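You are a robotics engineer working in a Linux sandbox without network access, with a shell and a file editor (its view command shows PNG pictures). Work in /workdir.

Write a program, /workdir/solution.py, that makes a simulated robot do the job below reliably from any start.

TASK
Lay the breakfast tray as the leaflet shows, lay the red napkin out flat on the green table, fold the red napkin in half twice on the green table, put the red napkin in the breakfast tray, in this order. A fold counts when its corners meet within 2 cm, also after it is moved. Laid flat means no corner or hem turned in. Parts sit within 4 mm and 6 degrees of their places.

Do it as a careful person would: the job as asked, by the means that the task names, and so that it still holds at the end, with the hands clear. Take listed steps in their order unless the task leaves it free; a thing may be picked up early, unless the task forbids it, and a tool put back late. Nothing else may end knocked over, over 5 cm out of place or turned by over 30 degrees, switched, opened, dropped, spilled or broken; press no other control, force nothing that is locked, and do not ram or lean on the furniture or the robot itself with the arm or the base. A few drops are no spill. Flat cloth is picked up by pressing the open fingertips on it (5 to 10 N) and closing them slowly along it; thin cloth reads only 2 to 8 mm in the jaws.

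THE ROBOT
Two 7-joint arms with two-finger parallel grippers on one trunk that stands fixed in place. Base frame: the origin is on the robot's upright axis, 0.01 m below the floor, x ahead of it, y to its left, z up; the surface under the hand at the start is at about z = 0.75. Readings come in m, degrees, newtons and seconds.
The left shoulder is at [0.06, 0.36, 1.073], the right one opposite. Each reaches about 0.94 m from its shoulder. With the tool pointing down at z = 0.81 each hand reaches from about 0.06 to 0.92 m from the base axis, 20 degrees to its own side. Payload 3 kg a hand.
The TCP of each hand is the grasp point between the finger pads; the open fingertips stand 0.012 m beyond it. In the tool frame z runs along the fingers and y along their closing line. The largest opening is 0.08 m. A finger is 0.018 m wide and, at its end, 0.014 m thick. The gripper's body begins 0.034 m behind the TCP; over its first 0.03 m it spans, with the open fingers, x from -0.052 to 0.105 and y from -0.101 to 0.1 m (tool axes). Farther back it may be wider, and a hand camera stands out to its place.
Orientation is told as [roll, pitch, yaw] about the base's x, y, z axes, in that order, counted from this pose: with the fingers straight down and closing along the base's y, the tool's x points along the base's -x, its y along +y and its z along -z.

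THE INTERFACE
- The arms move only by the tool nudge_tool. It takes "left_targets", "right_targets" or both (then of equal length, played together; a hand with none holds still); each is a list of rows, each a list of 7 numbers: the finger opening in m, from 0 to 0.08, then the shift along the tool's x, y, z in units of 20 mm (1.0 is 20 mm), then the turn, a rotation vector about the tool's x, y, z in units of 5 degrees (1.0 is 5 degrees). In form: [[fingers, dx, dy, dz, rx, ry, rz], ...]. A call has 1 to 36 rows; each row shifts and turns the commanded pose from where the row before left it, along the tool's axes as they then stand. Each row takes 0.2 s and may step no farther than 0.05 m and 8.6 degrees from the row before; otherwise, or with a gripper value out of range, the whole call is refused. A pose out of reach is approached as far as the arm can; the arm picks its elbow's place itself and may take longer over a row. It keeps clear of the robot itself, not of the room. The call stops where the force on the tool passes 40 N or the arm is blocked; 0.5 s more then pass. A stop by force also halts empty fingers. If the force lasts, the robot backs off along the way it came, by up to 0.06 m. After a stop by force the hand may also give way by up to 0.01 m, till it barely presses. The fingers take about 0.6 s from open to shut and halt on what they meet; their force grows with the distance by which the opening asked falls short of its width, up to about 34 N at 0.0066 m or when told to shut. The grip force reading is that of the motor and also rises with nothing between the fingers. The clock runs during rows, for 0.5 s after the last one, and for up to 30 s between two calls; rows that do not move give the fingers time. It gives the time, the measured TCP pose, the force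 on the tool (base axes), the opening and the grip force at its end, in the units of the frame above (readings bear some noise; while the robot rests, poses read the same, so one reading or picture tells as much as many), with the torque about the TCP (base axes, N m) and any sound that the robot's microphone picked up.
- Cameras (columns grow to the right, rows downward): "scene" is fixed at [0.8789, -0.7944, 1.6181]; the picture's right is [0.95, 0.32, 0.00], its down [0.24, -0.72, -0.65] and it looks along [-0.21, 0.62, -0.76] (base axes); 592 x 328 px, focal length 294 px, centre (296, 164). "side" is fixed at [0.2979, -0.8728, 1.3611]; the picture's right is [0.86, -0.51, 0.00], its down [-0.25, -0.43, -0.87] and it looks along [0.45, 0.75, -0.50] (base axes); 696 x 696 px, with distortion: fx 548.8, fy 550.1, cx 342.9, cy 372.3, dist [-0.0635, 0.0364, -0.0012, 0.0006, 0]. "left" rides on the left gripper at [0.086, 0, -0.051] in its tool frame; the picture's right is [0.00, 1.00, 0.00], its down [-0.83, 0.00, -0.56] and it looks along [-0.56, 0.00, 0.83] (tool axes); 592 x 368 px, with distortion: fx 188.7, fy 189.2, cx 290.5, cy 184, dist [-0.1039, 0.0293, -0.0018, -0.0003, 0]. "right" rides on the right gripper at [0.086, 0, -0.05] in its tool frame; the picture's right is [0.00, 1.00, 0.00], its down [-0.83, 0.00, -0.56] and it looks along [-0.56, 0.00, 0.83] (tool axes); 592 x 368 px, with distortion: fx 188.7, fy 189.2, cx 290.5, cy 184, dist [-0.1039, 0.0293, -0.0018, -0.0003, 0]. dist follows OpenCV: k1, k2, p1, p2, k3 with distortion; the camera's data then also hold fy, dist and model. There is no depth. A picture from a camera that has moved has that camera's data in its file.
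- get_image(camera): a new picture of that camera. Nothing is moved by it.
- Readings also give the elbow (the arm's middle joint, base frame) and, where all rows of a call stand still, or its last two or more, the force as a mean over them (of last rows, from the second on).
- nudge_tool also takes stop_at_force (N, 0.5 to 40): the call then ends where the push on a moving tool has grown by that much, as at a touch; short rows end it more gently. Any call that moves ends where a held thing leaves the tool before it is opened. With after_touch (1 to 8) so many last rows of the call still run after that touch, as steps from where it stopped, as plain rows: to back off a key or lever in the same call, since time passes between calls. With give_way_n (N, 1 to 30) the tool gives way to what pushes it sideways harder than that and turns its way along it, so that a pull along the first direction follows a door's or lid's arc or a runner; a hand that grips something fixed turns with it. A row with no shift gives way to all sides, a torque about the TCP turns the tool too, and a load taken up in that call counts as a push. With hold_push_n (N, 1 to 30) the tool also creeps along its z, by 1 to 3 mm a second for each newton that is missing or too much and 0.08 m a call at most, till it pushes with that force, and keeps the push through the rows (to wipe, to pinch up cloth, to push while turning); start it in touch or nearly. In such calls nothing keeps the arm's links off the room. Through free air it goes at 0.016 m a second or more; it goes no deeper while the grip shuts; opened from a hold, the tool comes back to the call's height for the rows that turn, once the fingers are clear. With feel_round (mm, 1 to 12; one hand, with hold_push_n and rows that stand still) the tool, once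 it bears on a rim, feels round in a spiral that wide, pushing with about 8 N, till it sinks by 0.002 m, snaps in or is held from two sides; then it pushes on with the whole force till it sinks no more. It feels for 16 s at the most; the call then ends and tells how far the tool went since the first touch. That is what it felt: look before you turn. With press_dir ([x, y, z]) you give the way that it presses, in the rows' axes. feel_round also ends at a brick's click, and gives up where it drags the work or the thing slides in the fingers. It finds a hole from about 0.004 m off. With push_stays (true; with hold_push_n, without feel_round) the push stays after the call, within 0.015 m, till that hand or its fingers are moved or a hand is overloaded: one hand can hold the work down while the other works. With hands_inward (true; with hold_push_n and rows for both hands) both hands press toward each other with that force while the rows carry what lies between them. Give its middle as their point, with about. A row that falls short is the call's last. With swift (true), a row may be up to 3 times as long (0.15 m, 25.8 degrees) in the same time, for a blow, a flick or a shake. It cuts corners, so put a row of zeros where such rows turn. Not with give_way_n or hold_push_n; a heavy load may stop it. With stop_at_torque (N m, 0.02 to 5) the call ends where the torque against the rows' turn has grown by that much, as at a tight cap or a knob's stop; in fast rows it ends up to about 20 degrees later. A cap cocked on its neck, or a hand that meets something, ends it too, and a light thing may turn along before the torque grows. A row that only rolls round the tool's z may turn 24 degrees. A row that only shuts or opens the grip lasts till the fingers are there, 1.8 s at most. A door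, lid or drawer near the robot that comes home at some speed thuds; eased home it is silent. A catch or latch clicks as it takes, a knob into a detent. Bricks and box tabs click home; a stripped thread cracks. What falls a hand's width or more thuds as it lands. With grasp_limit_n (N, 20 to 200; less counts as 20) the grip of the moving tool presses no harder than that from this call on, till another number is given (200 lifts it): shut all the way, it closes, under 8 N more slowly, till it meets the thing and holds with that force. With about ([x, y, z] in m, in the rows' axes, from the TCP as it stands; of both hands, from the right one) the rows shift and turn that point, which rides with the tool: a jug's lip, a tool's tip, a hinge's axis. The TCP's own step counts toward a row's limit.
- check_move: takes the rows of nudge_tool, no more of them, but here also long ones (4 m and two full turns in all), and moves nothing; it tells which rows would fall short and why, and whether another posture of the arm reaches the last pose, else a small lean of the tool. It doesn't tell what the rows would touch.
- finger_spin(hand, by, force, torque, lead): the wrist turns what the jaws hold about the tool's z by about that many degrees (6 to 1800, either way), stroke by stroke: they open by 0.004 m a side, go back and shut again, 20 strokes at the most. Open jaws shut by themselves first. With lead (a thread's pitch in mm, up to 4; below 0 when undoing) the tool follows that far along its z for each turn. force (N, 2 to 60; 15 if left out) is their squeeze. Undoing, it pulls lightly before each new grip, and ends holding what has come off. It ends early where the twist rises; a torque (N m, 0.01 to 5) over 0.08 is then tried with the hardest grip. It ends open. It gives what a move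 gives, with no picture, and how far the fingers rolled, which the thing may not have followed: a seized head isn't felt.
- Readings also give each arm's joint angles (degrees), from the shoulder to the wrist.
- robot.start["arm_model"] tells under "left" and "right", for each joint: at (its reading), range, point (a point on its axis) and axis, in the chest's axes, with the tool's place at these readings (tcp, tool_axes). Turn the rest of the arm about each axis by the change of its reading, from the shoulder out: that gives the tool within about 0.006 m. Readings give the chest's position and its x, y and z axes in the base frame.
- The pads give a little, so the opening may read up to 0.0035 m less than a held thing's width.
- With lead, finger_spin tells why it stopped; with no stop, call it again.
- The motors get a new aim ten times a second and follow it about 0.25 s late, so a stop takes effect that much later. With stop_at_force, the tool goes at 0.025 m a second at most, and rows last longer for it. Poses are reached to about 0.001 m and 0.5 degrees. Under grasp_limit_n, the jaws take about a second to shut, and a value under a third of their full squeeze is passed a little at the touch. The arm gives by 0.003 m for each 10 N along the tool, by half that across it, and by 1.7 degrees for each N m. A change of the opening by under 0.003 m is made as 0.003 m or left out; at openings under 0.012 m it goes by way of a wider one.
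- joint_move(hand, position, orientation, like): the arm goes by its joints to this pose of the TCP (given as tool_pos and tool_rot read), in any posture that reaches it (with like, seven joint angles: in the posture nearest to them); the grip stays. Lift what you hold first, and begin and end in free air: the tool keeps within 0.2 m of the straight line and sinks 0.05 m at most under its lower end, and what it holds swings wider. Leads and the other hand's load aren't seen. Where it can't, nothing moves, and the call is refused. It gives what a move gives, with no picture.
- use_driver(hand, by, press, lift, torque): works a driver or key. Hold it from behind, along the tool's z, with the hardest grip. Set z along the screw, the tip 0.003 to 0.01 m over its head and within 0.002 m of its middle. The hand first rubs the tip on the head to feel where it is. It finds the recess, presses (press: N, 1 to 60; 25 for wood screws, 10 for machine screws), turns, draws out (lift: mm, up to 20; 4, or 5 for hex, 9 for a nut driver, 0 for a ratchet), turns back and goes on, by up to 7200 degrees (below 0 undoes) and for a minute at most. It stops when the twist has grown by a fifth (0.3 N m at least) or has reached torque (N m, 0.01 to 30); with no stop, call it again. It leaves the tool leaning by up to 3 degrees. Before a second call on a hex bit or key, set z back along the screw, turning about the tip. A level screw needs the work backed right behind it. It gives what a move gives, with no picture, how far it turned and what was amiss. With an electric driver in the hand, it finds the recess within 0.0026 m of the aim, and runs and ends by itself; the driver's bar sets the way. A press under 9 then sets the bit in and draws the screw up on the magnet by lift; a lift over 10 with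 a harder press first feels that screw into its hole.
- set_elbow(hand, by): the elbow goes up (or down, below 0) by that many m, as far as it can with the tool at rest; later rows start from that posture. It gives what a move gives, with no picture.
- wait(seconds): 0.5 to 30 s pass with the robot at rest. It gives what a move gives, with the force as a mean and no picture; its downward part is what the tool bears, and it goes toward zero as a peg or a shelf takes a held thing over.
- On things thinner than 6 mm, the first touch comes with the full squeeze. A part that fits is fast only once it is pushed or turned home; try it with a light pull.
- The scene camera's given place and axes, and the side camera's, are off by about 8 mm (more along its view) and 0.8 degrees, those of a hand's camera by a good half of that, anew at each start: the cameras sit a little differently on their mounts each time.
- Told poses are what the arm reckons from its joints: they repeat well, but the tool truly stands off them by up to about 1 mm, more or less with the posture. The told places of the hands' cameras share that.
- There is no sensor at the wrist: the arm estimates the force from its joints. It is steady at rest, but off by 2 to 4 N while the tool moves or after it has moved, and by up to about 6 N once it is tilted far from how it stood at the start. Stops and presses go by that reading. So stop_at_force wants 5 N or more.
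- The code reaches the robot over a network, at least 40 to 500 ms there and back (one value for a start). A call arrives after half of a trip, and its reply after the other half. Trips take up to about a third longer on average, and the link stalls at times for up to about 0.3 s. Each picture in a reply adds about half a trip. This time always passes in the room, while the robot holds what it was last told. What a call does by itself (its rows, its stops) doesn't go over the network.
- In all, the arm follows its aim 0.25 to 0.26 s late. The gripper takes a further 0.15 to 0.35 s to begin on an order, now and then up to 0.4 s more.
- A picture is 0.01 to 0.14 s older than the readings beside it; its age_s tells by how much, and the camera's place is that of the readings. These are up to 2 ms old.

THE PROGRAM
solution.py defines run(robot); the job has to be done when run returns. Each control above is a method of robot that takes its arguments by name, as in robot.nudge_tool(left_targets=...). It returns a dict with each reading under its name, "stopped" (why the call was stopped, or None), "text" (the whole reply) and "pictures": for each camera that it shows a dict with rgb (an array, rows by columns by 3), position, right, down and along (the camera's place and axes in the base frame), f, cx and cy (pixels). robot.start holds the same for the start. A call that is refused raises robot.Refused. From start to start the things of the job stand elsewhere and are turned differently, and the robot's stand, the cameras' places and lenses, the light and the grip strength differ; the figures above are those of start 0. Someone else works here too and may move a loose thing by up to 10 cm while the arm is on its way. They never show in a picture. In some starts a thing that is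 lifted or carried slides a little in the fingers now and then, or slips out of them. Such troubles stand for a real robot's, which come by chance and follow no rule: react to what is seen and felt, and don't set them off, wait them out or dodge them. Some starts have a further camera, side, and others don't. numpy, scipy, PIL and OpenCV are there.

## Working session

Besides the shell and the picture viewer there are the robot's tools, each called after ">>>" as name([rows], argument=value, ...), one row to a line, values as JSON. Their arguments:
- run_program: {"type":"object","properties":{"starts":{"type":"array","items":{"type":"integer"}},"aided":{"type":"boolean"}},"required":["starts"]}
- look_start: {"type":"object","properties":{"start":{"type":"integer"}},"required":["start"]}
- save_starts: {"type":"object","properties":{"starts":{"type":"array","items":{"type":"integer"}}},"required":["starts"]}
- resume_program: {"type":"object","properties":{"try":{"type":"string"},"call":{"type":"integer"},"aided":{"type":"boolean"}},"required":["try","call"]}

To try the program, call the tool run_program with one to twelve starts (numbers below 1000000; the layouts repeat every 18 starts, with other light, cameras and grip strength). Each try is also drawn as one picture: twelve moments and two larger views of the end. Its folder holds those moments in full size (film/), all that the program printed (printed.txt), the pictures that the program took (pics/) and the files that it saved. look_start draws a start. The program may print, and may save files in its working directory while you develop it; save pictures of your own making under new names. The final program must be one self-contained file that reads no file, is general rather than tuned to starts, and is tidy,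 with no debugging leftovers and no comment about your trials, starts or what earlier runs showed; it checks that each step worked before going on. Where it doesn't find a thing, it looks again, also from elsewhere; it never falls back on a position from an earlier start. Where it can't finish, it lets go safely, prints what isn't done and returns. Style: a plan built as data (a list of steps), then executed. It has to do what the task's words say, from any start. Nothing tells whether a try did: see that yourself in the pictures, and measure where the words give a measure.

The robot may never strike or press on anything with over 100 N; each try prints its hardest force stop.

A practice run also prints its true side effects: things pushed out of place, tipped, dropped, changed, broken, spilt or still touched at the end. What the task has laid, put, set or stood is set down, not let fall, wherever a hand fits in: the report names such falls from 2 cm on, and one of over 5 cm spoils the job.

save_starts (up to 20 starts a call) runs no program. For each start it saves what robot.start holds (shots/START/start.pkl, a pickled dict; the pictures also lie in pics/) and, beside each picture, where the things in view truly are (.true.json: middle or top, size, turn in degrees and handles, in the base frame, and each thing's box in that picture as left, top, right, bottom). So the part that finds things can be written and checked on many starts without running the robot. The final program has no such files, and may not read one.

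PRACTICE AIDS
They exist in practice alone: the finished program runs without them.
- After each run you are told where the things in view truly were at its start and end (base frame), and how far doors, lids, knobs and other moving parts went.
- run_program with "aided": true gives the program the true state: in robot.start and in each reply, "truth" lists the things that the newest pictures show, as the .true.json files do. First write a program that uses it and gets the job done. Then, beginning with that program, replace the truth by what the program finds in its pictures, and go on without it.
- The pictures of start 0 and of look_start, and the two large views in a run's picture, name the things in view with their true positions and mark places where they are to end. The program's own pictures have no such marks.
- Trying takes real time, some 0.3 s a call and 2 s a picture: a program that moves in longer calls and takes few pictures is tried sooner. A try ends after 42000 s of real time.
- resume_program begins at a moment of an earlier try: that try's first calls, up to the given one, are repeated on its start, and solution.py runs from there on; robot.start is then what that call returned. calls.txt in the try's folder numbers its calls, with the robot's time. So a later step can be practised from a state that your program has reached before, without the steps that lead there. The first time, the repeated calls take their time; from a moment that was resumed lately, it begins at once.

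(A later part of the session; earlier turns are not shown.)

```bash
cd /workdir && wc -l src/* && cat src/10_base.py src/20_shapes.py src/30_view.py
```

```text
   130 src/10_base.py
   129 src/20_shapes.py
   179 src/30_view.py
   179 src/40_world.py
   161 src/50_arms.py
   169 src/60_bench.py
   335 src/70_parts.py
   134 src/80_cloth.py
   254 src/85_lift.py
   346 src/90_napkin.py
    57 src/95_plan.py
  2073 total
"""Lay the breakfast tray, then spread the napkin, fold it twice and put it in the tray.

The job is the list PLAN at the end of this file. Lengths are in metres and angles in degrees.
A tool pose is [x, y, z, roll, pitch, yaw] as the robot reads it; a frame is a 4 x 4 matrix.
"""
from collections import namedtuple
from contextlib import suppress
from copy import copy
from itertools import islice, product

import cv2
import numpy as np
from scipy import ndimage
from scipy.optimize import least_squares
from scipy.spatial.distance import cdist
from scipy.spatial.transform import Rotation

HANDS = ("left", "right")
UP = np.array([0.0, 0.0, 1.0])


class Setback(Exception):
    """An attempt did not work out; the step may be tried again."""


class Undone(Setback):
    """The napkin has to be laid out afresh."""


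# ---------------------------------------------------------------- geometry

def norm(v):
    return np.linalg.norm(v, axis=-1)


def unit(v):
    return v / np.maximum(norm(v), 1e-12)[..., None]


def heading(angle):
    """The level unit vector that points that many degrees left of the base's x."""
    return np.array([np.cos(np.radians(angle)), np.sin(np.radians(angle)), 0.0])


def bearing(v):
    return np.degrees(np.arctan2(v[1], v[0]))


def wrapped(angle, middle=0.0, period=360.0):
    return (angle - middle + period / 2) % period - period / 2 + middle


def angle_between(a, b):
    return np.degrees(np.arccos(np.clip(np.sum(unit(a) * unit(b), -1), -1, 1)))


def frame(rotation, origin):
    result = np.eye(4)
    result[:3, :3], result[:3, 3] = rotation, origin
    return result


def level_frame(origin, yaw=0.0, tilt=0.0):
    """A frame whose z leans by tilt toward the heading yaw."""
    return frame(Rotation.from_euler("yz", [tilt, yaw], degrees=True).as_matrix(), origin)


def shifted(start, by):
    """The frame moved by by[:3] and turned about its own origin by the rotation vector by[3:]."""
    turn = cv2.Rodrigues(np.radians(np.asarray(by[3:6], float)))[0]
    return frame(turn @ start[:3, :3], start[:3, 3] + by[:3])


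def inverse(f):
    return frame(f[:3, :3].T, -f[:3, :3].T @ f[:3, 3])


def placed(f, points):
    return np.asarray(points, float) @ f[:3, :3].T + f[:3, 3]


def pose(position, yaw=0.0, lean=0.0, roll=0.0):
    """A tool pose. A positive lean tips the hand about its closing line, camera side up."""
    return np.array([*position, roll, lean, yaw], float)


def raised(p, by):
    result = np.array(p, float)
    result[2] += by
    return result


def at_height(p, z):
    return raised(p, z - p[2])


POINTING_DOWN = np.diag([-1.0, 1.0, -1.0])


def tool_frame(p):
    return frame(Rotation.from_euler("xyz", p[3:], degrees=True).as_matrix() @ POINTING_DOWN, p[:3])


def tool_pose(f):
    return np.r_[f[:3, 3], Rotation.from_matrix(f[:3, :3] @ POINTING_DOWN).as_euler("xyz", degrees=True)]


def tipped(p, toward, angle):
    """The tool pose with its fingers swung by this angle from straight down toward a level direction."""
    return tool_pose(shifted(tool_frame(p), np.r_[0, 0, 0, angle * unit(np.cross(toward, UP))]))


def carried(p, motion):
    """The tool pose after a level motion, given as a frame."""
    return np.r_[placed(motion, p[:3]), p[3:5], p[5] + bearing(motion[:, 0])]


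def box(xs, ys, zs, spacing=1.0):
    """A lattice of points that fills the box with these ranges."""
    axes = [np.linspace(a, b, int(abs(b - a) / spacing) + 2) for a, b in (xs, ys, zs)]
    return np.array(list(product(*axes)))


def circle(radius, z, count):
    """Points and counter-clockwise tangents of a level circle round the z axis."""
    a = np.linspace(0, 2 * np.pi, count, endpoint=False)
    return (np.c_[radius * np.cos(a), radius * np.sin(a), np.full(count, z)],
            np.c_[-np.sin(a), np.cos(a), np.zeros(count)])


# ---------------------------------------------------------------- shapes of the things

# An outline is what edges a shape shows to an eye: points, tangents (the inside lies to their
# left) and for each the change of colour on the way out; a cue of zeros stands for any change.
Outline = namedtuple("Outline", "points tangents cues")
ANY_CHANGE, BRIGHTER, GREENER = (0.0, 0.0, 0.0), (0.33, 0.33, 0.33), (-0.62, 1.0, 0.0)

FINGERTIP, PALM = 0.012, 0.0325
OPEN = 0.08
PAD_EDGES = 0.001 * np.array([
    [[9.3, 49.1, 9.2], [9.3, 38.8, 9.0]], [[9.2, 49.2, -6.0], [9.2, 49.4, 8.9]],
    [[-8.9, 40.0, -5.5], [-8.9, 49.3, -5.5]], [[-8.0, 40.1, 0.7], [-9.0, 40.0, -5.7]],
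    [[-5.9, 39.8, 11.3], [-7.8, 39.8, 7.6]]])
HAND_BODY = np.vstack([box((-0.019, 0.019), (-0.104, 0.104), (-0.06, -0.034), 0.016),
                       box((-0.032, 0.032), (-0.104, 0.104), (-0.11, -0.07), 0.03),
                       box((-0.052, -0.03), (-0.02, 0.02), (-0.083, -0.043), 0.016),
                       box((0.06, 0.108), (-0.02, 0.02), (-0.085, -0.046), 0.016),
                       box((-0.05, 0.05), (-0.06, 0.06), (-0.26, -0.14), 0.045)])
LINE_OF_SIGHT = np.linspace([0.08, 0, -0.045], [0.03, 0, 0.0], 8)

TRAY_HALF = np.array([0.158, 0.124])
TRAY_TOP, TRAY_FLOOR = 0.018, 0.006
TRAY_BED, TRAY_BED_HALF = np.array([-0.034, 0.0, TRAY_FLOOR]), 0.118
WELLS = [(0.121, 0.080, 0.0265), (0.121, 0.020, 0.0215), (0.121, -0.036, 0.0225), (0.121, -0.088, 0.0175)]


def joined(pieces):
    """One outline from (points, tangents, cue) pieces."""
    return Outline(*(np.concatenate([np.broadcast_to(piece[k], piece[0].shape) for piece in pieces])
                     for k in range(3)))


def finger_points(gap):
    """Points that fill the two fingers, in the tool's frame."""
    one = np.vstack([box((-0.009, 0.009), (0, 0.014), (-0.006, FINGERTIP)),
                     box((-0.01, 0.01), (0.01, 0.027), (-0.034, -0.022))]) + [0, gap / 2, 0]
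    return np.vstack([one, one * [1, -1, 1]])


def pad_outline(eye):
    """The black pads of the fully open fingers, in the tool's frame."""
    pieces = []
    for (a, b), side in product(PAD_EDGES, (1, -1)):
        mirror = np.array([1, side, 1])
        pieces.append((np.linspace(a, b, 9)[2:-2] * mirror, unit(b - a) * mirror * side, BRIGHTER))
    return joined(pieces)


def tray_border(eye):
    pieces = []
    for out in map(heading, (0, 90, 180, 270)):
        along = np.cross(UP, out)
        depth, half = abs(out[:2]) @ TRAY_HALF, abs(along[:2]) @ TRAY_HALF - 0.01
        middle = out * depth + UP * (0.0 if eye @ out > depth else TRAY_TOP)
        pieces.append((np.linspace(middle - along * half, middle + along * half, 32), along, GREENER))
    return joined(pieces)


def well_rims(eye):
    rims = [(circle(radius, TRAY_TOP, 28), [x, y, 0]) for x, y, radius in WELLS]
    return joined([(points + middle, tangents, BRIGHTER) for (points, tangents), middle in rims])


def tray_outline(eye):
    return joined([tray_border(eye), well_rims(eye)])


class Part:
    """A round part. Its frame has the origin at half height and z along the axis."""

    def __init__(self, name, colour, pieces, grip_height, lying, rim=True):
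        """pieces: convex stretches of the profile as (radius, height) in mm; lying: (tilt, height)."""
        pieces = [0.001 * np.array(piece, float) for piece in pieces]
        self.name, self.colour, self.lying, self.rim = name, colour, lying, rim
        self.profile = np.concatenate(pieces)
        self.radius, self.height = self.profile.max(axis=0)
        self.grip = grip_height - self.height / 2
        self.skins = [np.concatenate([circle(r, z - self.height / 2, 60)[0] for r, z in piece])
                      for piece in pieces]
        self.skin = np.concatenate(self.skins)[::5]

    def width_at(self, z):
        return 2 * np.interp(z + self.height / 2, self.profile[:, 1], self.profile[:, 0])

    def sunk(self, depth):
        """What shows of the part when it sits that deep in a hollow."""
        twin = copy(self)
        floor = [-1, -1, depth - self.height / 2]
        twin.skins, twin.skin = [np.maximum(skin, floor) for skin in self.skins], np.maximum(self.skin, floor)
        return twin

    def outline(self, eye):
        sight = unit(-eye)
        across = unit(np.cross(sight, [0.36, 0.48, 0.8]))
        plane = np.array([across, np.cross(across, sight)]).T

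        def flat(points):
            return (1000 * (points - eye) @ plane / ((points - eye) @ sight)[:, None]).astype(np.float32)

        hulls = [skin[cv2.convexHull(flat(skin), returnPoints=False)[:, 0]] for skin in self.skins]
        pieces = []
        for hull in hulls:
            loop = np.vstack([hull, hull[:1]])
            run = np.r_[0, np.cumsum(norm(np.diff(flat(loop), axis=0)))]
            at = np.interp(np.linspace(0, run[-1], 56 // len(hulls), endpoint=False), run, range(len(loop)))
            k = at.astype(int)
            points = loop[k] + (loop[k + 1] - loop[k]) * (at - k)[:, None]
            steps = np.roll(points, -1, axis=0) - np.roll(points, 1, axis=0)
            shown = np.ones(len(points), bool)
            for other in (flat(h) for h in hulls if h is not hull):
                shown &= [cv2.pointPolygonTest(other, p.tolist(), False) < 0 for p in flat(points)]
            pieces.append((points[shown], unit(steps[shown]), ANY_CHANGE))
        if self.rim and eye[2] > self.height / 2:
            pieces.append((*circle(self.profile[-1, 0], self.height / 2, 32), ANY_CHANGE))
        return joined(pieces)


EGG_PROFILE = [(21.5 * np.sin(a) * (1 + 0.125 * np.cos(a)), 28.5 * (1 - np.cos(a)))
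               for a in np.linspace(0, np.pi, 31)]
GLASS = Part("juice glass", "blue", [[(25, 0), (28, 82)]], 0.066, (88, 0.0265))
CUP = Part("egg cup", "white", [[(20, 0), (20, 13), (12, 18)], [(12, 18), (20, 30), (23.5, 52)]],
           0.043, (86, 0.0217))
JAR = Part("honey jar", "gold", [[(19, 0), (21, 2), (21, 45), (20.3, 46)]], 0.036, (90, 0.021))
SHAKER = Part("salt shaker", "white", [[(16, 0), (16, 58), (10, 63), (4, 64)]], 0.046, (90, 0.016), rim=False)
EGG = Part("egg", "white", [EGG_PROFILE], 0.0335, (92, 0.0205), rim=False)
PARTS = (GLASS, CUP, JAR, SHAKER, EGG)
EGG_IN_REST = 0.036


# ---------------------------------------------------------------- pictures

class Mount:
    """Where a hand's camera is said to sit in the tool's frame, and how far off that it is."""

    def __init__(self, told):
        self.told, self.error = told, np.zeros(6)


def camera_frame(picture):
    axes = np.array([picture["right"], picture["down"], picture["along"]], float).T
    return frame(Rotation.from_matrix(axes).as_matrix(), picture["position"])


def sample(image, pixels):
    """The image's values at these (column, row) places, interpolated."""
    flat = np.clip(pixels, -9, 9999).astype(np.float32).reshape(-1, 2)
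    grid = np.resize(flat, (len(flat) // 512 + 1, 512, 2))
    values = cv2.remap(image, grid, None, cv2.INTER_LINEAR, borderMode=cv2.BORDER_REPLICATE)
    return values.reshape(-1, *image.shape[2:])[:len(flat)].reshape(pixels.shape[:-1] + image.shape[2:])


class View:
    """One picture with its camera, its edges and its colours."""

    def __init__(self, picture, mount=None, gap=OPEN):
        self.rgb = np.asarray(picture["rgb"], np.float32)
        self.told, self.mount, self.gap = camera_frame(picture), mount, gap
        self.focal = np.array([picture["f"], picture.get("fy", picture["f"])], float)
        self.centre = np.array([picture["cx"], picture["cy"]], float) - 0.5
        self.dist = np.array(picture.get("dist", np.zeros(5)), float)
        self.find_edges()
        self.find_colours()
        self.settle()

    def find_edges(self):
        r, g, b = cv2.split(np.log(cv2.GaussianBlur(self.rgb, (0, 0), 0.8) + 15))
        tones = cv2.merge([(r + g + b) / 3, 2 * (r - g), 2 * (b - g)])
        self.slopes = [cv2.Sobel(tones, cv2.CV_32F, dx, 1 - dx, scale=0.125) for dx in (1, 0)]

    def find_colours(self):
        """A mask for each colour. Tints are counted from the table's green, which takes out the cast."""
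        r, g, b = cv2.split(np.log(cv2.GaussianBlur(self.rgb, (0, 0), 0.7) + 4))
        table = (g - r > 0.1) & (g - b > 0.15)
        usual = [np.median(c[table]) for c in (r - g, b - g)] if table.sum() > 500 else [-0.24, -0.3]
        red, blue = r - g - np.float32(usual[0]), b - g - np.float32(usual[1])
        green = (red < 0.2) & (abs(blue) < 0.19) & (red + blue < 0.28)
        levels = np.clip(100 + 500 * red * green, 0, 255).astype(np.uint8)
        redder = red - (cv2.medianBlur(levels, 61) - 100.0) / 500 > 0.09
        cloth = (red > 0.5) & (blue > 0.14 - 0.6 * np.maximum(red - 0.8, 0))
        masks = {"green": green, "red": cloth,
                 "foreign": (redder | ~green) & ~cloth,
                 "blue": (blue > 0.15) & (red < blue - 0.05),
                 "gold": (red > 0.2) & (blue < -0.4),
                 "wood": (red > 0.45) & (blue < 0.14) & ~cloth,
                 "white": redder & (red < 0.6) & (blue > -0.15) & (blue < red + 0.05) | (g > np.log(250))}
        self.masks = {name: mask.astype(np.float32) for name, mask in masks.items()}

    def settle(self):
        """Take up the mount's present error: place the camera and mask the hand in its picture."""
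        self.frame = self.told
        self.clear = np.zeros(self.rgb.shape[:2], np.float32)
        self.clear[3:-3, 3:-3] = 1
        if self.mount:
            self.frame = self.told @ shifted(np.eye(4), self.mount.error)
            self.tool = self.told @ inverse(self.mount.told)
            half = self.gap / 2
            pad = box((-0.0095, 0.0095), (half, half + 0.014), (-0.007, FINGERTIP))
            shank = np.vstack([box((-0.01, 0.01), (half + 0.008, half + 0.016), (-0.007, -0.005)),
                               box((-0.011, 0.011), (half + 0.004, half + 0.028), (-0.04, -0.028))])
            shapes = [points * [1, side, 1] for points in (pad, shank) for side in (1, -1)]
            shapes += [box((-0.014, 0.014), (y, y + 0.02), (-0.06, -0.034)) for y in np.arange(-0.11, 0.1, 0.02)]
            for points in shapes:
                self.ignore(placed(self.tool, points))
        self.eye = self.frame[:3, 3]

    def ignore(self, points):
        """Mask what lies behind the convex thing that these points span."""
        hull = cv2.convexHull(np.round(self.project(points)).astype(np.int32))
        cv2.fillConvexPoly(self.clear, hull, 0)
        cv2.polylines(self.clear, [hull], True, 0, 4)

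    def pixels(self, points):
        """Where points given in the camera's own frame show."""
        depth = np.maximum(points[..., 2], 1e-3)
        x, y = points[..., 0] / depth, points[..., 1] / depth
        k1, k2, p1, p2, k3 = self.dist
        r = np.minimum(x * x + y * y, 9.0)
        scale = 1 + r * (k1 + r * (k2 + r * k3))
        return np.stack([x * scale + 2 * p1 * x * y + p2 * (r + 2 * x * x),
                         y * scale + 2 * p2 * x * y + p1 * (r + 2 * y * y)], -1) * self.focal + self.centre

    def project(self, points):
        return self.pixels(placed(inverse(self.frame), points))

    def shows(self, pixels):
        return sample(self.clear, pixels) > 0.99

    def colours(self, points):
        """For each colour, which of the points show in it; under "seen", which show at all."""
        pixels = self.project(points)
        seen = self.shows(pixels)
        return {"seen": seen, **{name: seen & (sample(mask, pixels) > 0.5) for name, mask in self.masks.items()}}

    def trace(self, points, tangents):
        """Pixels and outward normals of an outline given in the camera's frame."""
        pixels = self.pixels(points)
        along = unit(self.pixels(points + 0.0005 * tangents) - pixels)
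        return pixels, np.stack([-along[..., 1], along[..., 0]], -1)

    def support(self, shape, where, shifts=np.zeros((1, 3))):
        """How much of the shape's outline lies on edges, and how much of it shows, for each shift."""
        outline = shape(placed(inverse(where), self.eye))
        to_camera = inverse(self.frame)
        points = placed(to_camera, placed(where, outline.points) + shifts[:, None])
        pixels, out = self.trace(points, outline.tangents @ (to_camera @ where)[:3, :3].T)
        gx, gy = (sample(slope, pixels) for slope in self.slopes)
        across = norm(gx * out[..., :1] + gy * out[..., 1:])
        along = norm(gx * out[..., 1:] - gy * out[..., :1])
        shown = self.shows(pixels) & (sample(self.masks["red"], pixels - 2.5 * out) < 0.5)
        strength = np.maximum(across - 2 * along, 0) / (across + 0.04)
        return (strength * shown).mean(axis=1), shown.mean(axis=1)

    def match(self, outline, to_camera, reach):
        """The strongest edge within reach pixels of each outline point: place, normal and weight."""
        pixels, out = self.trace(placed(to_camera, outline.points), outline.tangents @ to_camera[:3, :3].T)
        steps = np.arange(-reach - 3, reach + 3.01, 0.5)
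        line = pixels[:, None] + out[:, None] * steps[:, None]
        sideways = out[:, None, ::-1] * [1, -1]
        profile = np.mean([sample(self.rgb, line + k * sideways) for k in (-1.5, -0.5, 0.5, 1.5)], axis=0)
        slope, relative = (2 * ndimage.gaussian_filter1d(p, 1.5, axis=1, order=1)[:, 5:-5]
                           for p in (profile, 80 * np.log(profile + 25)))
        strength = np.where(outline.cues.any(axis=1)[:, None], np.sum(slope * outline.cues[:, None], -1),
                            norm(relative))
        rows, k = np.arange(len(pixels)), strength[:, 1:-1].argmax(axis=1) + 1
        before, peak, after = (strength[rows, k + i] for i in (-1, 0, 1))
        found = (peak > np.maximum(before, after)) & (peak > 1.5)
        offset = steps[5:-5][k] + found * 0.25 * (before - after) / np.minimum(before - 2 * peak + after, -1e-6)
        return pixels + out * offset[:, None], out, found * np.minimum(peak / 6, 1)


def support(views, shape, where, shifts=np.zeros((1, 3))):
    """The share of the shape's outline that lies on edges in these views, for each shift."""
    on_edges, shown = np.sum([view.support(shape, where, shifts) for view in views], axis=0)
    return on_edges / np.maximum(shown, 0.6)


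def fit(terms, spread, reaches):
    """The numbers, each about its spread from zero, that bring outlines onto the pictures' edges.

    A term is (view, shape, to_camera), where to_camera(numbers) is the shape's frame in the camera's.
    """
    spread = np.asarray(spread, float)
    numbers = np.zeros(len(spread))
    for reach in reaches:
        matches = []
        for view, shape, to_camera in terms:
            where = to_camera(numbers * spread)
            outline = shape(inverse(where)[:3, 3])
            edges, out, weight = view.match(outline, where, reach)
            use = (weight > 0) & (view.shows(edges) | (shape is pad_outline))
            matches.append((view, to_camera, outline.points[use], edges[use], out[use] * weight[use, None]))
        soft = max(reach / 6, 0.5)

        def misses(x):
            miss = np.concatenate([np.sum((view.pixels(placed(to_camera(x * spread), points)) - edges) * out, 1)
                                   for view, to_camera, points, edges, out in matches])
            return np.r_[np.sign(miss) * soft * np.sqrt(np.log1p((miss / soft) ** 2)), x]

        numbers = least_squares(misses, numbers, ftol=1e-4, xtol=1e-4, max_nfev=15).x
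    return numbers * spread


def refined(views, shape, where, spread, reaches=(3, 2)):
    """The frame near where in which the shape fits the views best."""
    terms = [(view, shape, lambda x, back=inverse(view.frame): back @ shifted(where, x)) for view in views]
    return shifted(where, fit(terms, spread, reaches))
```

```bash
cd /workdir && cat src/50_arms.py src/60_bench.py
```

```text
# ---------------------------------------------------------------- moving the arms

ROW_TIME, MAX_ROWS = 0.2, 36
SIDE = {"left": 1.0, "right": -1.0}
MIDDLE_YAW = {"left": -60.0, "right": 60.0}
WRIST_BEHIND_TCP, WRIST_OFFSET, WRIST_REACH = 0.207, 0.088, (0.235, 0.705)
# A posture is the range in which the elbow stands outward of the line to the hand, and joint angles like it.
ELBOW_UP, ELBOW_OUT = ((-0.03, 0.06), [5, 10, 5, 105, 0, 70]), ((0.08, 0.25), [-55, 35, 85, 105, -35, 80])
SQUEEZE = 21


def other(hand):
    return HANDS[1 - HANDS.index(hand)]


class Arms:
    """Moves the tools through poses given in the base frame, and takes the hands' pictures."""

    def __init__(self, robot):
        self.robot = robot
        self.state = robot.wait(seconds=0.5)
        self.aim = {hand: self.measured(hand) for hand in HANDS}
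        self.gap = {hand: self.opening(hand) for hand in HANDS}
        self.mount = {}
        for hand in HANDS:
            picture = robot.get_image(camera=hand)["pictures"][hand]
            self.mount[hand] = Mount(inverse(tool_frame(self.aim[hand])) @ camera_frame(picture))
        chest = frame(np.array(self.state["chest axes"]).T, self.state["chest position"])
        self.shoulder = {"left": placed(chest, [0.06, 0.36, 0]), "right": placed(chest, [0.06, -0.36, 0])}

    def measured(self, hand):
        return self.unwound(hand, np.r_[self.state[hand + "_tool_pos"], self.state[hand + "_tool_rot"]])

    def opening(self, hand):
        return float(np.clip(self.state[hand + "_finger_gap"], 0, OPEN))

    def shut(self, hand):
        """Shut the fingers gently; gives the width of what is between them."""
        self.jaws({hand: 0.0}, grasp_limit_n=SQUEEZE)
        return self.opening(hand)

    def force(self, hand):
        return np.array(self.state[hand + "_force"], float)

    @staticmethod
    def unwound(hand, p):
        """The pose with its yaw counted the way round that this wrist can turn."""
        return np.r_[p[:5], wrapped(p[5], MIDDLE_YAW[hand])]

    def outward(self, hand, p):
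        """The level line from the shoulder to this point or pose."""
        return at_height(p[:3] - self.shoulder[hand], 0)

    def ease(self, hand, p):
        """About how far the pose lies within the arm's range; below zero it is out of reach."""
        tool = tool_frame(p)
        pointing = tool[:3, 2]
        flange = tool[:3, 3] - WRIST_BEHIND_TCP * pointing - self.shoulder[hand]
        outward = unit(flange - (flange @ pointing) * pointing)
        stretch = norm(flange - WRIST_OFFSET * outward)
        twist = np.degrees(np.arctan2(tool[:3, 1] @ outward, -tool[:3, 0] @ outward))
        twist = abs(wrapped(twist + 45 * np.sign(MIDDLE_YAW[hand])))
        forearm = np.degrees(np.arccos(np.clip((stretch ** 2 + 0.0476) / (0.786 * stretch), -1, 1)))
        bend = angle_between(flange - WRIST_OFFSET * outward, pointing) - forearm - 12
        return min(stretch - WRIST_REACH[0], WRIST_REACH[1] - stretch, (145 - twist) / 500, (bend + 22) / 500)

    def gap_between(self, poses):
        """About how far the hands, the wrists and the forearms stay apart in these poses."""
        limbs = []
        for hand, p in poses.items():
            flange = placed(tool_frame(p), [0, 0, -WRIST_BEHIND_TCP])
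            arm = level_frame(at_height(flange, 0), bearing(flange - self.shoulder[hand]))
            limbs.append(placed(arm, np.vstack([[0, 0, 0], box((-0.36, -WRIST_OFFSET), (-0.07, 0), (0, 0), 0.05)])))
        hands = [placed(tool_frame(p), HAND_BODY) for p in poses.values()]
        return min(cdist(*hands).min(), cdist(*limbs).min() - 0.11)

    def set_elbow(self, hand, posture):
        """Undo the drift of the elbow, so that the forearms keep apart; the tool ends where it is."""
        ((least, most), joints), p = posture, self.aim[hand]
        outward = SIDE[hand] * heading(bearing(self.outward(hand, p)) + 90)
        if not least < (self.state[hand + "_elbow"] - self.shoulder[hand]) @ outward < most:
            with suppress(self.robot.Refused):
                self.state = self.robot.joint_move(hand=hand, position=p[:3].tolist(), orientation=p[3:].tolist(),
                                                   like=joints + [self.state[hand + "_joint angles"][6]])
                self.aim[hand] = self.measured(hand)

    def steps(self, paths, speed):
        """For each hand, its aim and then one pose a row along its path; the hands keep time."""
        stops = {hand: [self.aim[hand]] + [self.unwound(hand, p) for p in path] for hand, path in paths.items()}
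        legs = np.array([np.diff(way, axis=0) for way in stops.values()])
        rows = np.maximum(norm(legs[..., :3]) / (speed * ROW_TIME), abs(legs[..., 3:]).sum(-1) / 8.4)
        counts = np.maximum(np.ceil(rows.max(axis=0) - 1e-6), 1).astype(int)
        return {hand: np.vstack([way[0]] + [np.linspace(a, b, n + 1)[1:] for a, b, n in zip(way, way[1:], counts)])
                for hand, way in stops.items()}

    def rows(self, hand, poses):
        frames = [tool_frame(p) for p in poses]
        changes = [inverse(a) @ b for a, b in zip(frames, frames[1:])]
        return [np.r_[self.gap[hand], change[:3, 3] / 0.02,
                      Rotation.from_matrix(change[:3, :3]).as_rotvec(degrees=True) / 5].tolist()
                for change in changes]

    def can_follow(self, paths):
        targets = {}
        for hand, poses in self.steps(paths, 0.24).items():
            some = np.unique(np.linspace(0, len(poses) - 1, MAX_ROWS).round().astype(int))
            targets[hand + "_targets"] = self.rows(hand, poses[some])
        return "would fall short" not in self.robot.check_move(**targets)["text"]

    def follow(self, paths, speed, **options):
        """Play the paths; gives why the robot stopped on the way, or None."""
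        steps = self.steps(paths, speed)
        for first in range(0, len(next(iter(steps.values()))) - 1, MAX_ROWS):
            chunk = {hand: poses[first:first + MAX_ROWS + 1] for hand, poses in steps.items()}
            self.state = self.robot.nudge_tool(
                **{hand + "_targets": self.rows(hand, poses) for hand, poses in chunk.items()}, **options)
            arrived = [self.take_aim(hand, poses) for hand, poses in chunk.items()]
            if self.state["stopped"] or (not all(arrived) and "out of reach" in self.state["text"]):
                return self.state["stopped"] or "the arm fell short"
        return None

    def take_aim(self, hand, poses):
        """Keep track of the commanded pose after a call; tells whether the tool got to the last pose."""
        now = self.measured(hand)
        miss = now - poses[-1]
        close = norm(miss[:3]) < 0.003 and norm(miss[3:]) < 1.5 and not self.state["stopped"]
        self.aim[hand] = poses[-1] + (0.15 if close else 1.0) * miss
        return norm(miss[:3]) < 0.012 and norm(miss[3:]) < 5

    def move(self, paths, speed=0.24, **options):
        stopped = self.follow(paths, speed, **options)
        if stopped:
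            raise Setback(stopped)

    def go(self, hand, *poses, speed=0.24):
        self.move({hand: poses}, speed)

    def touch(self, hand, goal, force=6, speed=0.012):
        """Move toward the goal till the tool meets something; tells whether it did."""
        return self.follow({hand: [goal]}, speed, stop_at_force=force) is not None

    def jaws(self, gaps, rows=1, pause=0, slides=None, **options):
        """After a pause of rows, bring the fingers of these hands to these openings over so many rows,
        while the hands slide that far along their closing lines."""
        targets = {}
        for hand, gap in gaps.items():
            table = np.zeros((pause + rows, 7))
            table[:, 0] = np.r_[[self.gap[hand]] * pause, np.linspace(self.opening(hand), gap, rows + 1)[1:]]
            table[pause:, 2] = slides[hand] / rows / 0.02 if slides else 0
            targets[hand + "_targets"] = table.tolist()
        self.state = self.robot.nudge_tool(**targets, **options)
        self.gap.update(gaps)
        self.aim.update({hand: self.measured(hand) for hand in slides or ()})

    def rest(self, seconds):
        self.state = self.robot.wait(seconds=seconds)

    def look(self, hand):
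        return View(self.robot.get_image(camera=hand)["pictures"][hand], self.mount[hand], self.opening(hand))


# ---------------------------------------------------------------- the workplace

TALL, LOW, HEAP = 0.28, 0.02, 0.07
OVER_THINGS = 0.13
STANDPOINTS = [[(0.0, 0.0, 0.34), (0.09, 0.08, 0.34)],
               [(-0.06, -0.08, 0.3), (0.12, 0.0, 0.24)],
               [(-0.05, 0.14, 0.24), (0.12, 0.15, 0.24), (0.0, -0.12, 0.34)]]


class Bench:
    """The arms, and what is known of the table and of the things on it."""

    def __init__(self, robot):
        self.robot, self.arms = robot, Arms(robot)
        self.table = self.table_half = self.tray = self.chart = self.heights = None
        self.views, self.parts, self.laid, self.tried = [], {}, set(), []
        self.napkin, self.creases, self.lays = None, np.zeros(2), []

    @property
    def top(self):
        return self.table[2, 3]

    def get_bearings(self):
        """Find the table and the tray, and calibrate the hands' cameras."""
        arms = self.arms
        if min(arms.gap.values()) < OPEN:
            arms.jaws(dict.fromkeys(HANDS, OPEN))
        first = [arms.look(hand) for hand in HANDS]
        scene = View(self.robot.get_image(camera="scene")["pictures"]["scene"])
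        self.table, self.table_half = find_table(first + [scene], 0.75)
        views = self.look_from_above()
        for pair in zip(first, views):
            calibrate_on_pads(pair)
        self.table, self.table_half = find_table(views, self.top)
        tray = find_tray(views, Chart(views, self.table, self.table_half - 0.02, 0.003))
        views += self.look_at_tray(tray)
        self.tray = calibrate_on_tray(views, tray)
        if support(views[2:], tray_outline, self.tray)[0] < 0.3:
            raise Setback("the tray could not be measured")
        self.table, self.table_half = find_table(views[:2], self.tray[2, 3])
        self.map_table(views[:2])

    def look_from_above(self, ahead=0.0, aside=0.0, height=0.34):
        x, y = min(self.table[0, 3] - 0.08, 0.56) + ahead, self.table[1, 3] + 0.02 + aside
        self.travel({hand: pose([x - (hand == "right") * max(ahead, 0), y + 0.24 * SIDE[hand], self.top + height],
                                0, 20) for hand in HANDS})
        return [self.arms.look(hand) for hand in HANDS]

    def look_at_tray(self, tray):
        views = []
        for point, yaw, lean in (([0.05, 0, 0.15], 0, 15), ([0.06, 0.05, 0.13], 60, 0)):
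            self.arms.go("right", pose(placed(tray, point), bearing(tray[:, 0]) + yaw, lean))
            views.append(self.arms.look("right"))
        return views

    def survey(self, standpoints):
        """Look over the whole table, measure the tray and chart what stands where."""
        views = [view for standpoint in standpoints for view in self.look_from_above(*standpoint)]
        if support(views, tray_border, self.tray)[0] < 0.4:
            tray = find_tray(views, Chart(views, self.table, self.table_half - 0.02, 0.003))
            tray[2, 3] = self.top
            self.note_tray(tray)
        close = self.look_at_tray(self.tray)
        for view, part in product(close, self.laid):
            view.ignore(placed(self.parts[part], part.skin))
        _, tray = best_shift(close, tray_outline, self.tray, square_of_shifts(0.006, 0.001))
        self.note_tray(refined(close, tray_outline, tray, [0.003, 0.003, 0, 0, 0, 1], (4, 2)))
        self.map_table(views)

    def follow_tray(self, views):
        """Measure the tray anew by what shows of its border, in case it was nudged."""
        turned = [self.tray @ level_frame([0, 0, 0], turn) for turn in range(-9, 10, 3)]
        score, tray = max((best_shift(views, tray_border, tray, square_of_shifts(0.045, 0.003)) for tray in turned),
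                          key=lambda result: result[0])
        if score < 0.25:
            raise Setback("the tray is not in view")
        self.note_tray(refined(views, tray_border, tray, [0.005, 0.005, 0, 0, 0, 2], (4, 2)))
        self.map_table(self.views)

    def note_tray(self, tray):
        for part in self.laid:
            self.parts[part] = tray @ inverse(self.tray) @ self.parts[part]
        self.tray = tray

    def map_table(self, views):
        """Chart the table: how high the tray, the leaflet and other things stand on it."""
        self.views = views
        self.chart = chart = Chart(views, self.table, self.table_half - 0.012, 0.003)
        in_tray = placed(inverse(self.tray), chart.points)[..., :2]
        self.on_tray = (abs(in_tray) < TRAY_HALF + 0.004).all(-1)
        hollow = (abs(in_tray - TRAY_BED[:2]) < TRAY_BED_HALF).all(-1)
        hollow |= np.any([norm(in_tray - well[:2]) < 0.004 for well in WELLS], axis=0)
        self.ground = np.select([hollow, self.on_tray], [TRAY_FLOOR, TRAY_TOP])
        others = ndimage.binary_fill_holes(~chart.bare & ~chart.cloth & ~self.on_tray) & ~chart.cloth
        self.tall = others & (chart.distance_to(chart.opened(others, 0.05)) < 0.025)
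        leaning = np.minimum(LOW + 3.2 * chart.cell * np.cumsum(self.tall, axis=0), TALL)
        low = chart.opened(others & chart.covered & (chart.distance_to(chart.cloth) > 0.025), 0.006)
        self.fixed = np.select([self.tall, low], [leaning, LOW], self.ground)
        self.note_heights()

    def note_heights(self, without=None):
        """Make the maps of what a hand must stay above: with a narrow and with a wide berth."""
        heights = self.fixed.astype(np.float32)
        for part, where in sorted(self.parts.items(), key=lambda item: item[0] is not without):
            skin = placed(where, part.skin)
            apart = norm((self.chart.points - where[:3, 3])[..., :2]) - norm((skin - where[:3, 3])[:, :2]).max()
            if part is not without:
                heights[apart < 0] = skin[:, 2].max() - self.top
            elif skin[:, 2].min() < self.top + 0.003:
                heights[(apart < 0.03) & ~self.tall & ~self.on_tray] = 0
        self.heights = [cv2.dilate(heights, cv2.getStructuringElement(cv2.MORPH_ELLIPSE, (n, n))) for n in (3, 7, 13)]

    def clearance(self, points, berth=0):
        return (points[..., 2] - self.top - self.chart.read(self.heights[berth], points)).min()

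    def room(self, hand, p):
        """By how much the pose is within reach, and the hand's body clear of things and of the wall behind."""
        body = placed(tool_frame(p), HAND_BODY)
        return min(self.arms.ease(hand, p), self.clearance(body, 1) - 0.008, self.before_wall(body).min())

    def before_wall(self, points):
        return self.table_half[0] - 0.005 - (points - self.table[:3, 3]) @ self.table[:3, 0]

    def reaching(self, hand, point, yaw):
        """The pose at this point with the fingers down, or leaning no more than it takes to have room there."""
        upright, outward = pose(point, yaw), self.arms.outward(hand, point)
        if self.room(hand, upright) > 0.004:
            return upright
        poses = [pose(point, yaw, lean) for lean in sorted(range(-18, 25, 3), key=abs)]
        if point[2] > self.top + 0.09 and norm(outward) > 0.5:
            poses += [tipped(upright, outward, tilt) for tilt in range(3, 61, 3)]
        return max(poses, key=lambda p: min(self.room(hand, p), 0.006))

    def times_tried(self, p):
        """How often fingers have stood about like this of late, to no avail."""
        return sum(norm(q[:2] - p[:2]) < 0.025 and abs(wrapped(q[5] - p[5], 0, 180)) < 25 for q in self.tried)

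    def aloft(self, hand, p, height):
        """The pose raised to at least this height, and moved in or out as far as the arm needs there."""
        up, outward = at_height(p, max(p[2], self.top + height)), np.r_[unit(self.arms.outward(hand, p)), 0, 0, 0]
        return max((up + by * outward for by in (0, 0.02, -0.02, 0.04, -0.04)),
                   key=lambda q: min(self.arms.ease(hand, q), 0.005))

    def route(self, hand, goal, height):
        """Up, across and down to the goal, in a bow toward the robot if something tall is in the way."""
        start, goal = self.arms.aim[hand], self.arms.unwound(hand, goal)
        up, over = (self.aloft(hand, p, height) for p in (start, goal))
        for bow in (0.0, 0.06, 0.12, 0.2):
            back = np.r_[-bow * self.table[:3, 0], 0, 0, 0]
            way = [up, 0.8 * up + 0.2 * over + back, 0.2 * up + 0.8 * over + back, over]
            passed = np.vstack([np.linspace(a, b, 8)[1:] for a, b in zip(way, way[1:])])[2:-3]
            if self.heights is None or min(self.clearance(placed(tool_frame(p), HAND_BODY), 1) for p in passed) > 0:
                break
        return way + [goal]

    def travel(self, goals, height=OVER_THINGS, speed=0.24):
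        self.arms.move({hand: self.route(hand, goal, height) for hand, goal in goals.items()}, speed)

    def parked(self, hand):
        return pose([0.36, min(0.54 * SIDE[hand], max(self.table[1, 3] + 0.6, 0.36)), self.top + 0.34])

    def send(self, hand, goal, **options):
        """Bring one hand to the goal and the other one out of its way."""
        idle = other(hand)
        if norm(self.arms.aim[idle][:2] - goal[:2]) < 0.3:
            self.travel({idle: self.parked(idle)})
        self.travel({hand: goal, idle: self.parked(idle)}, **options)
```

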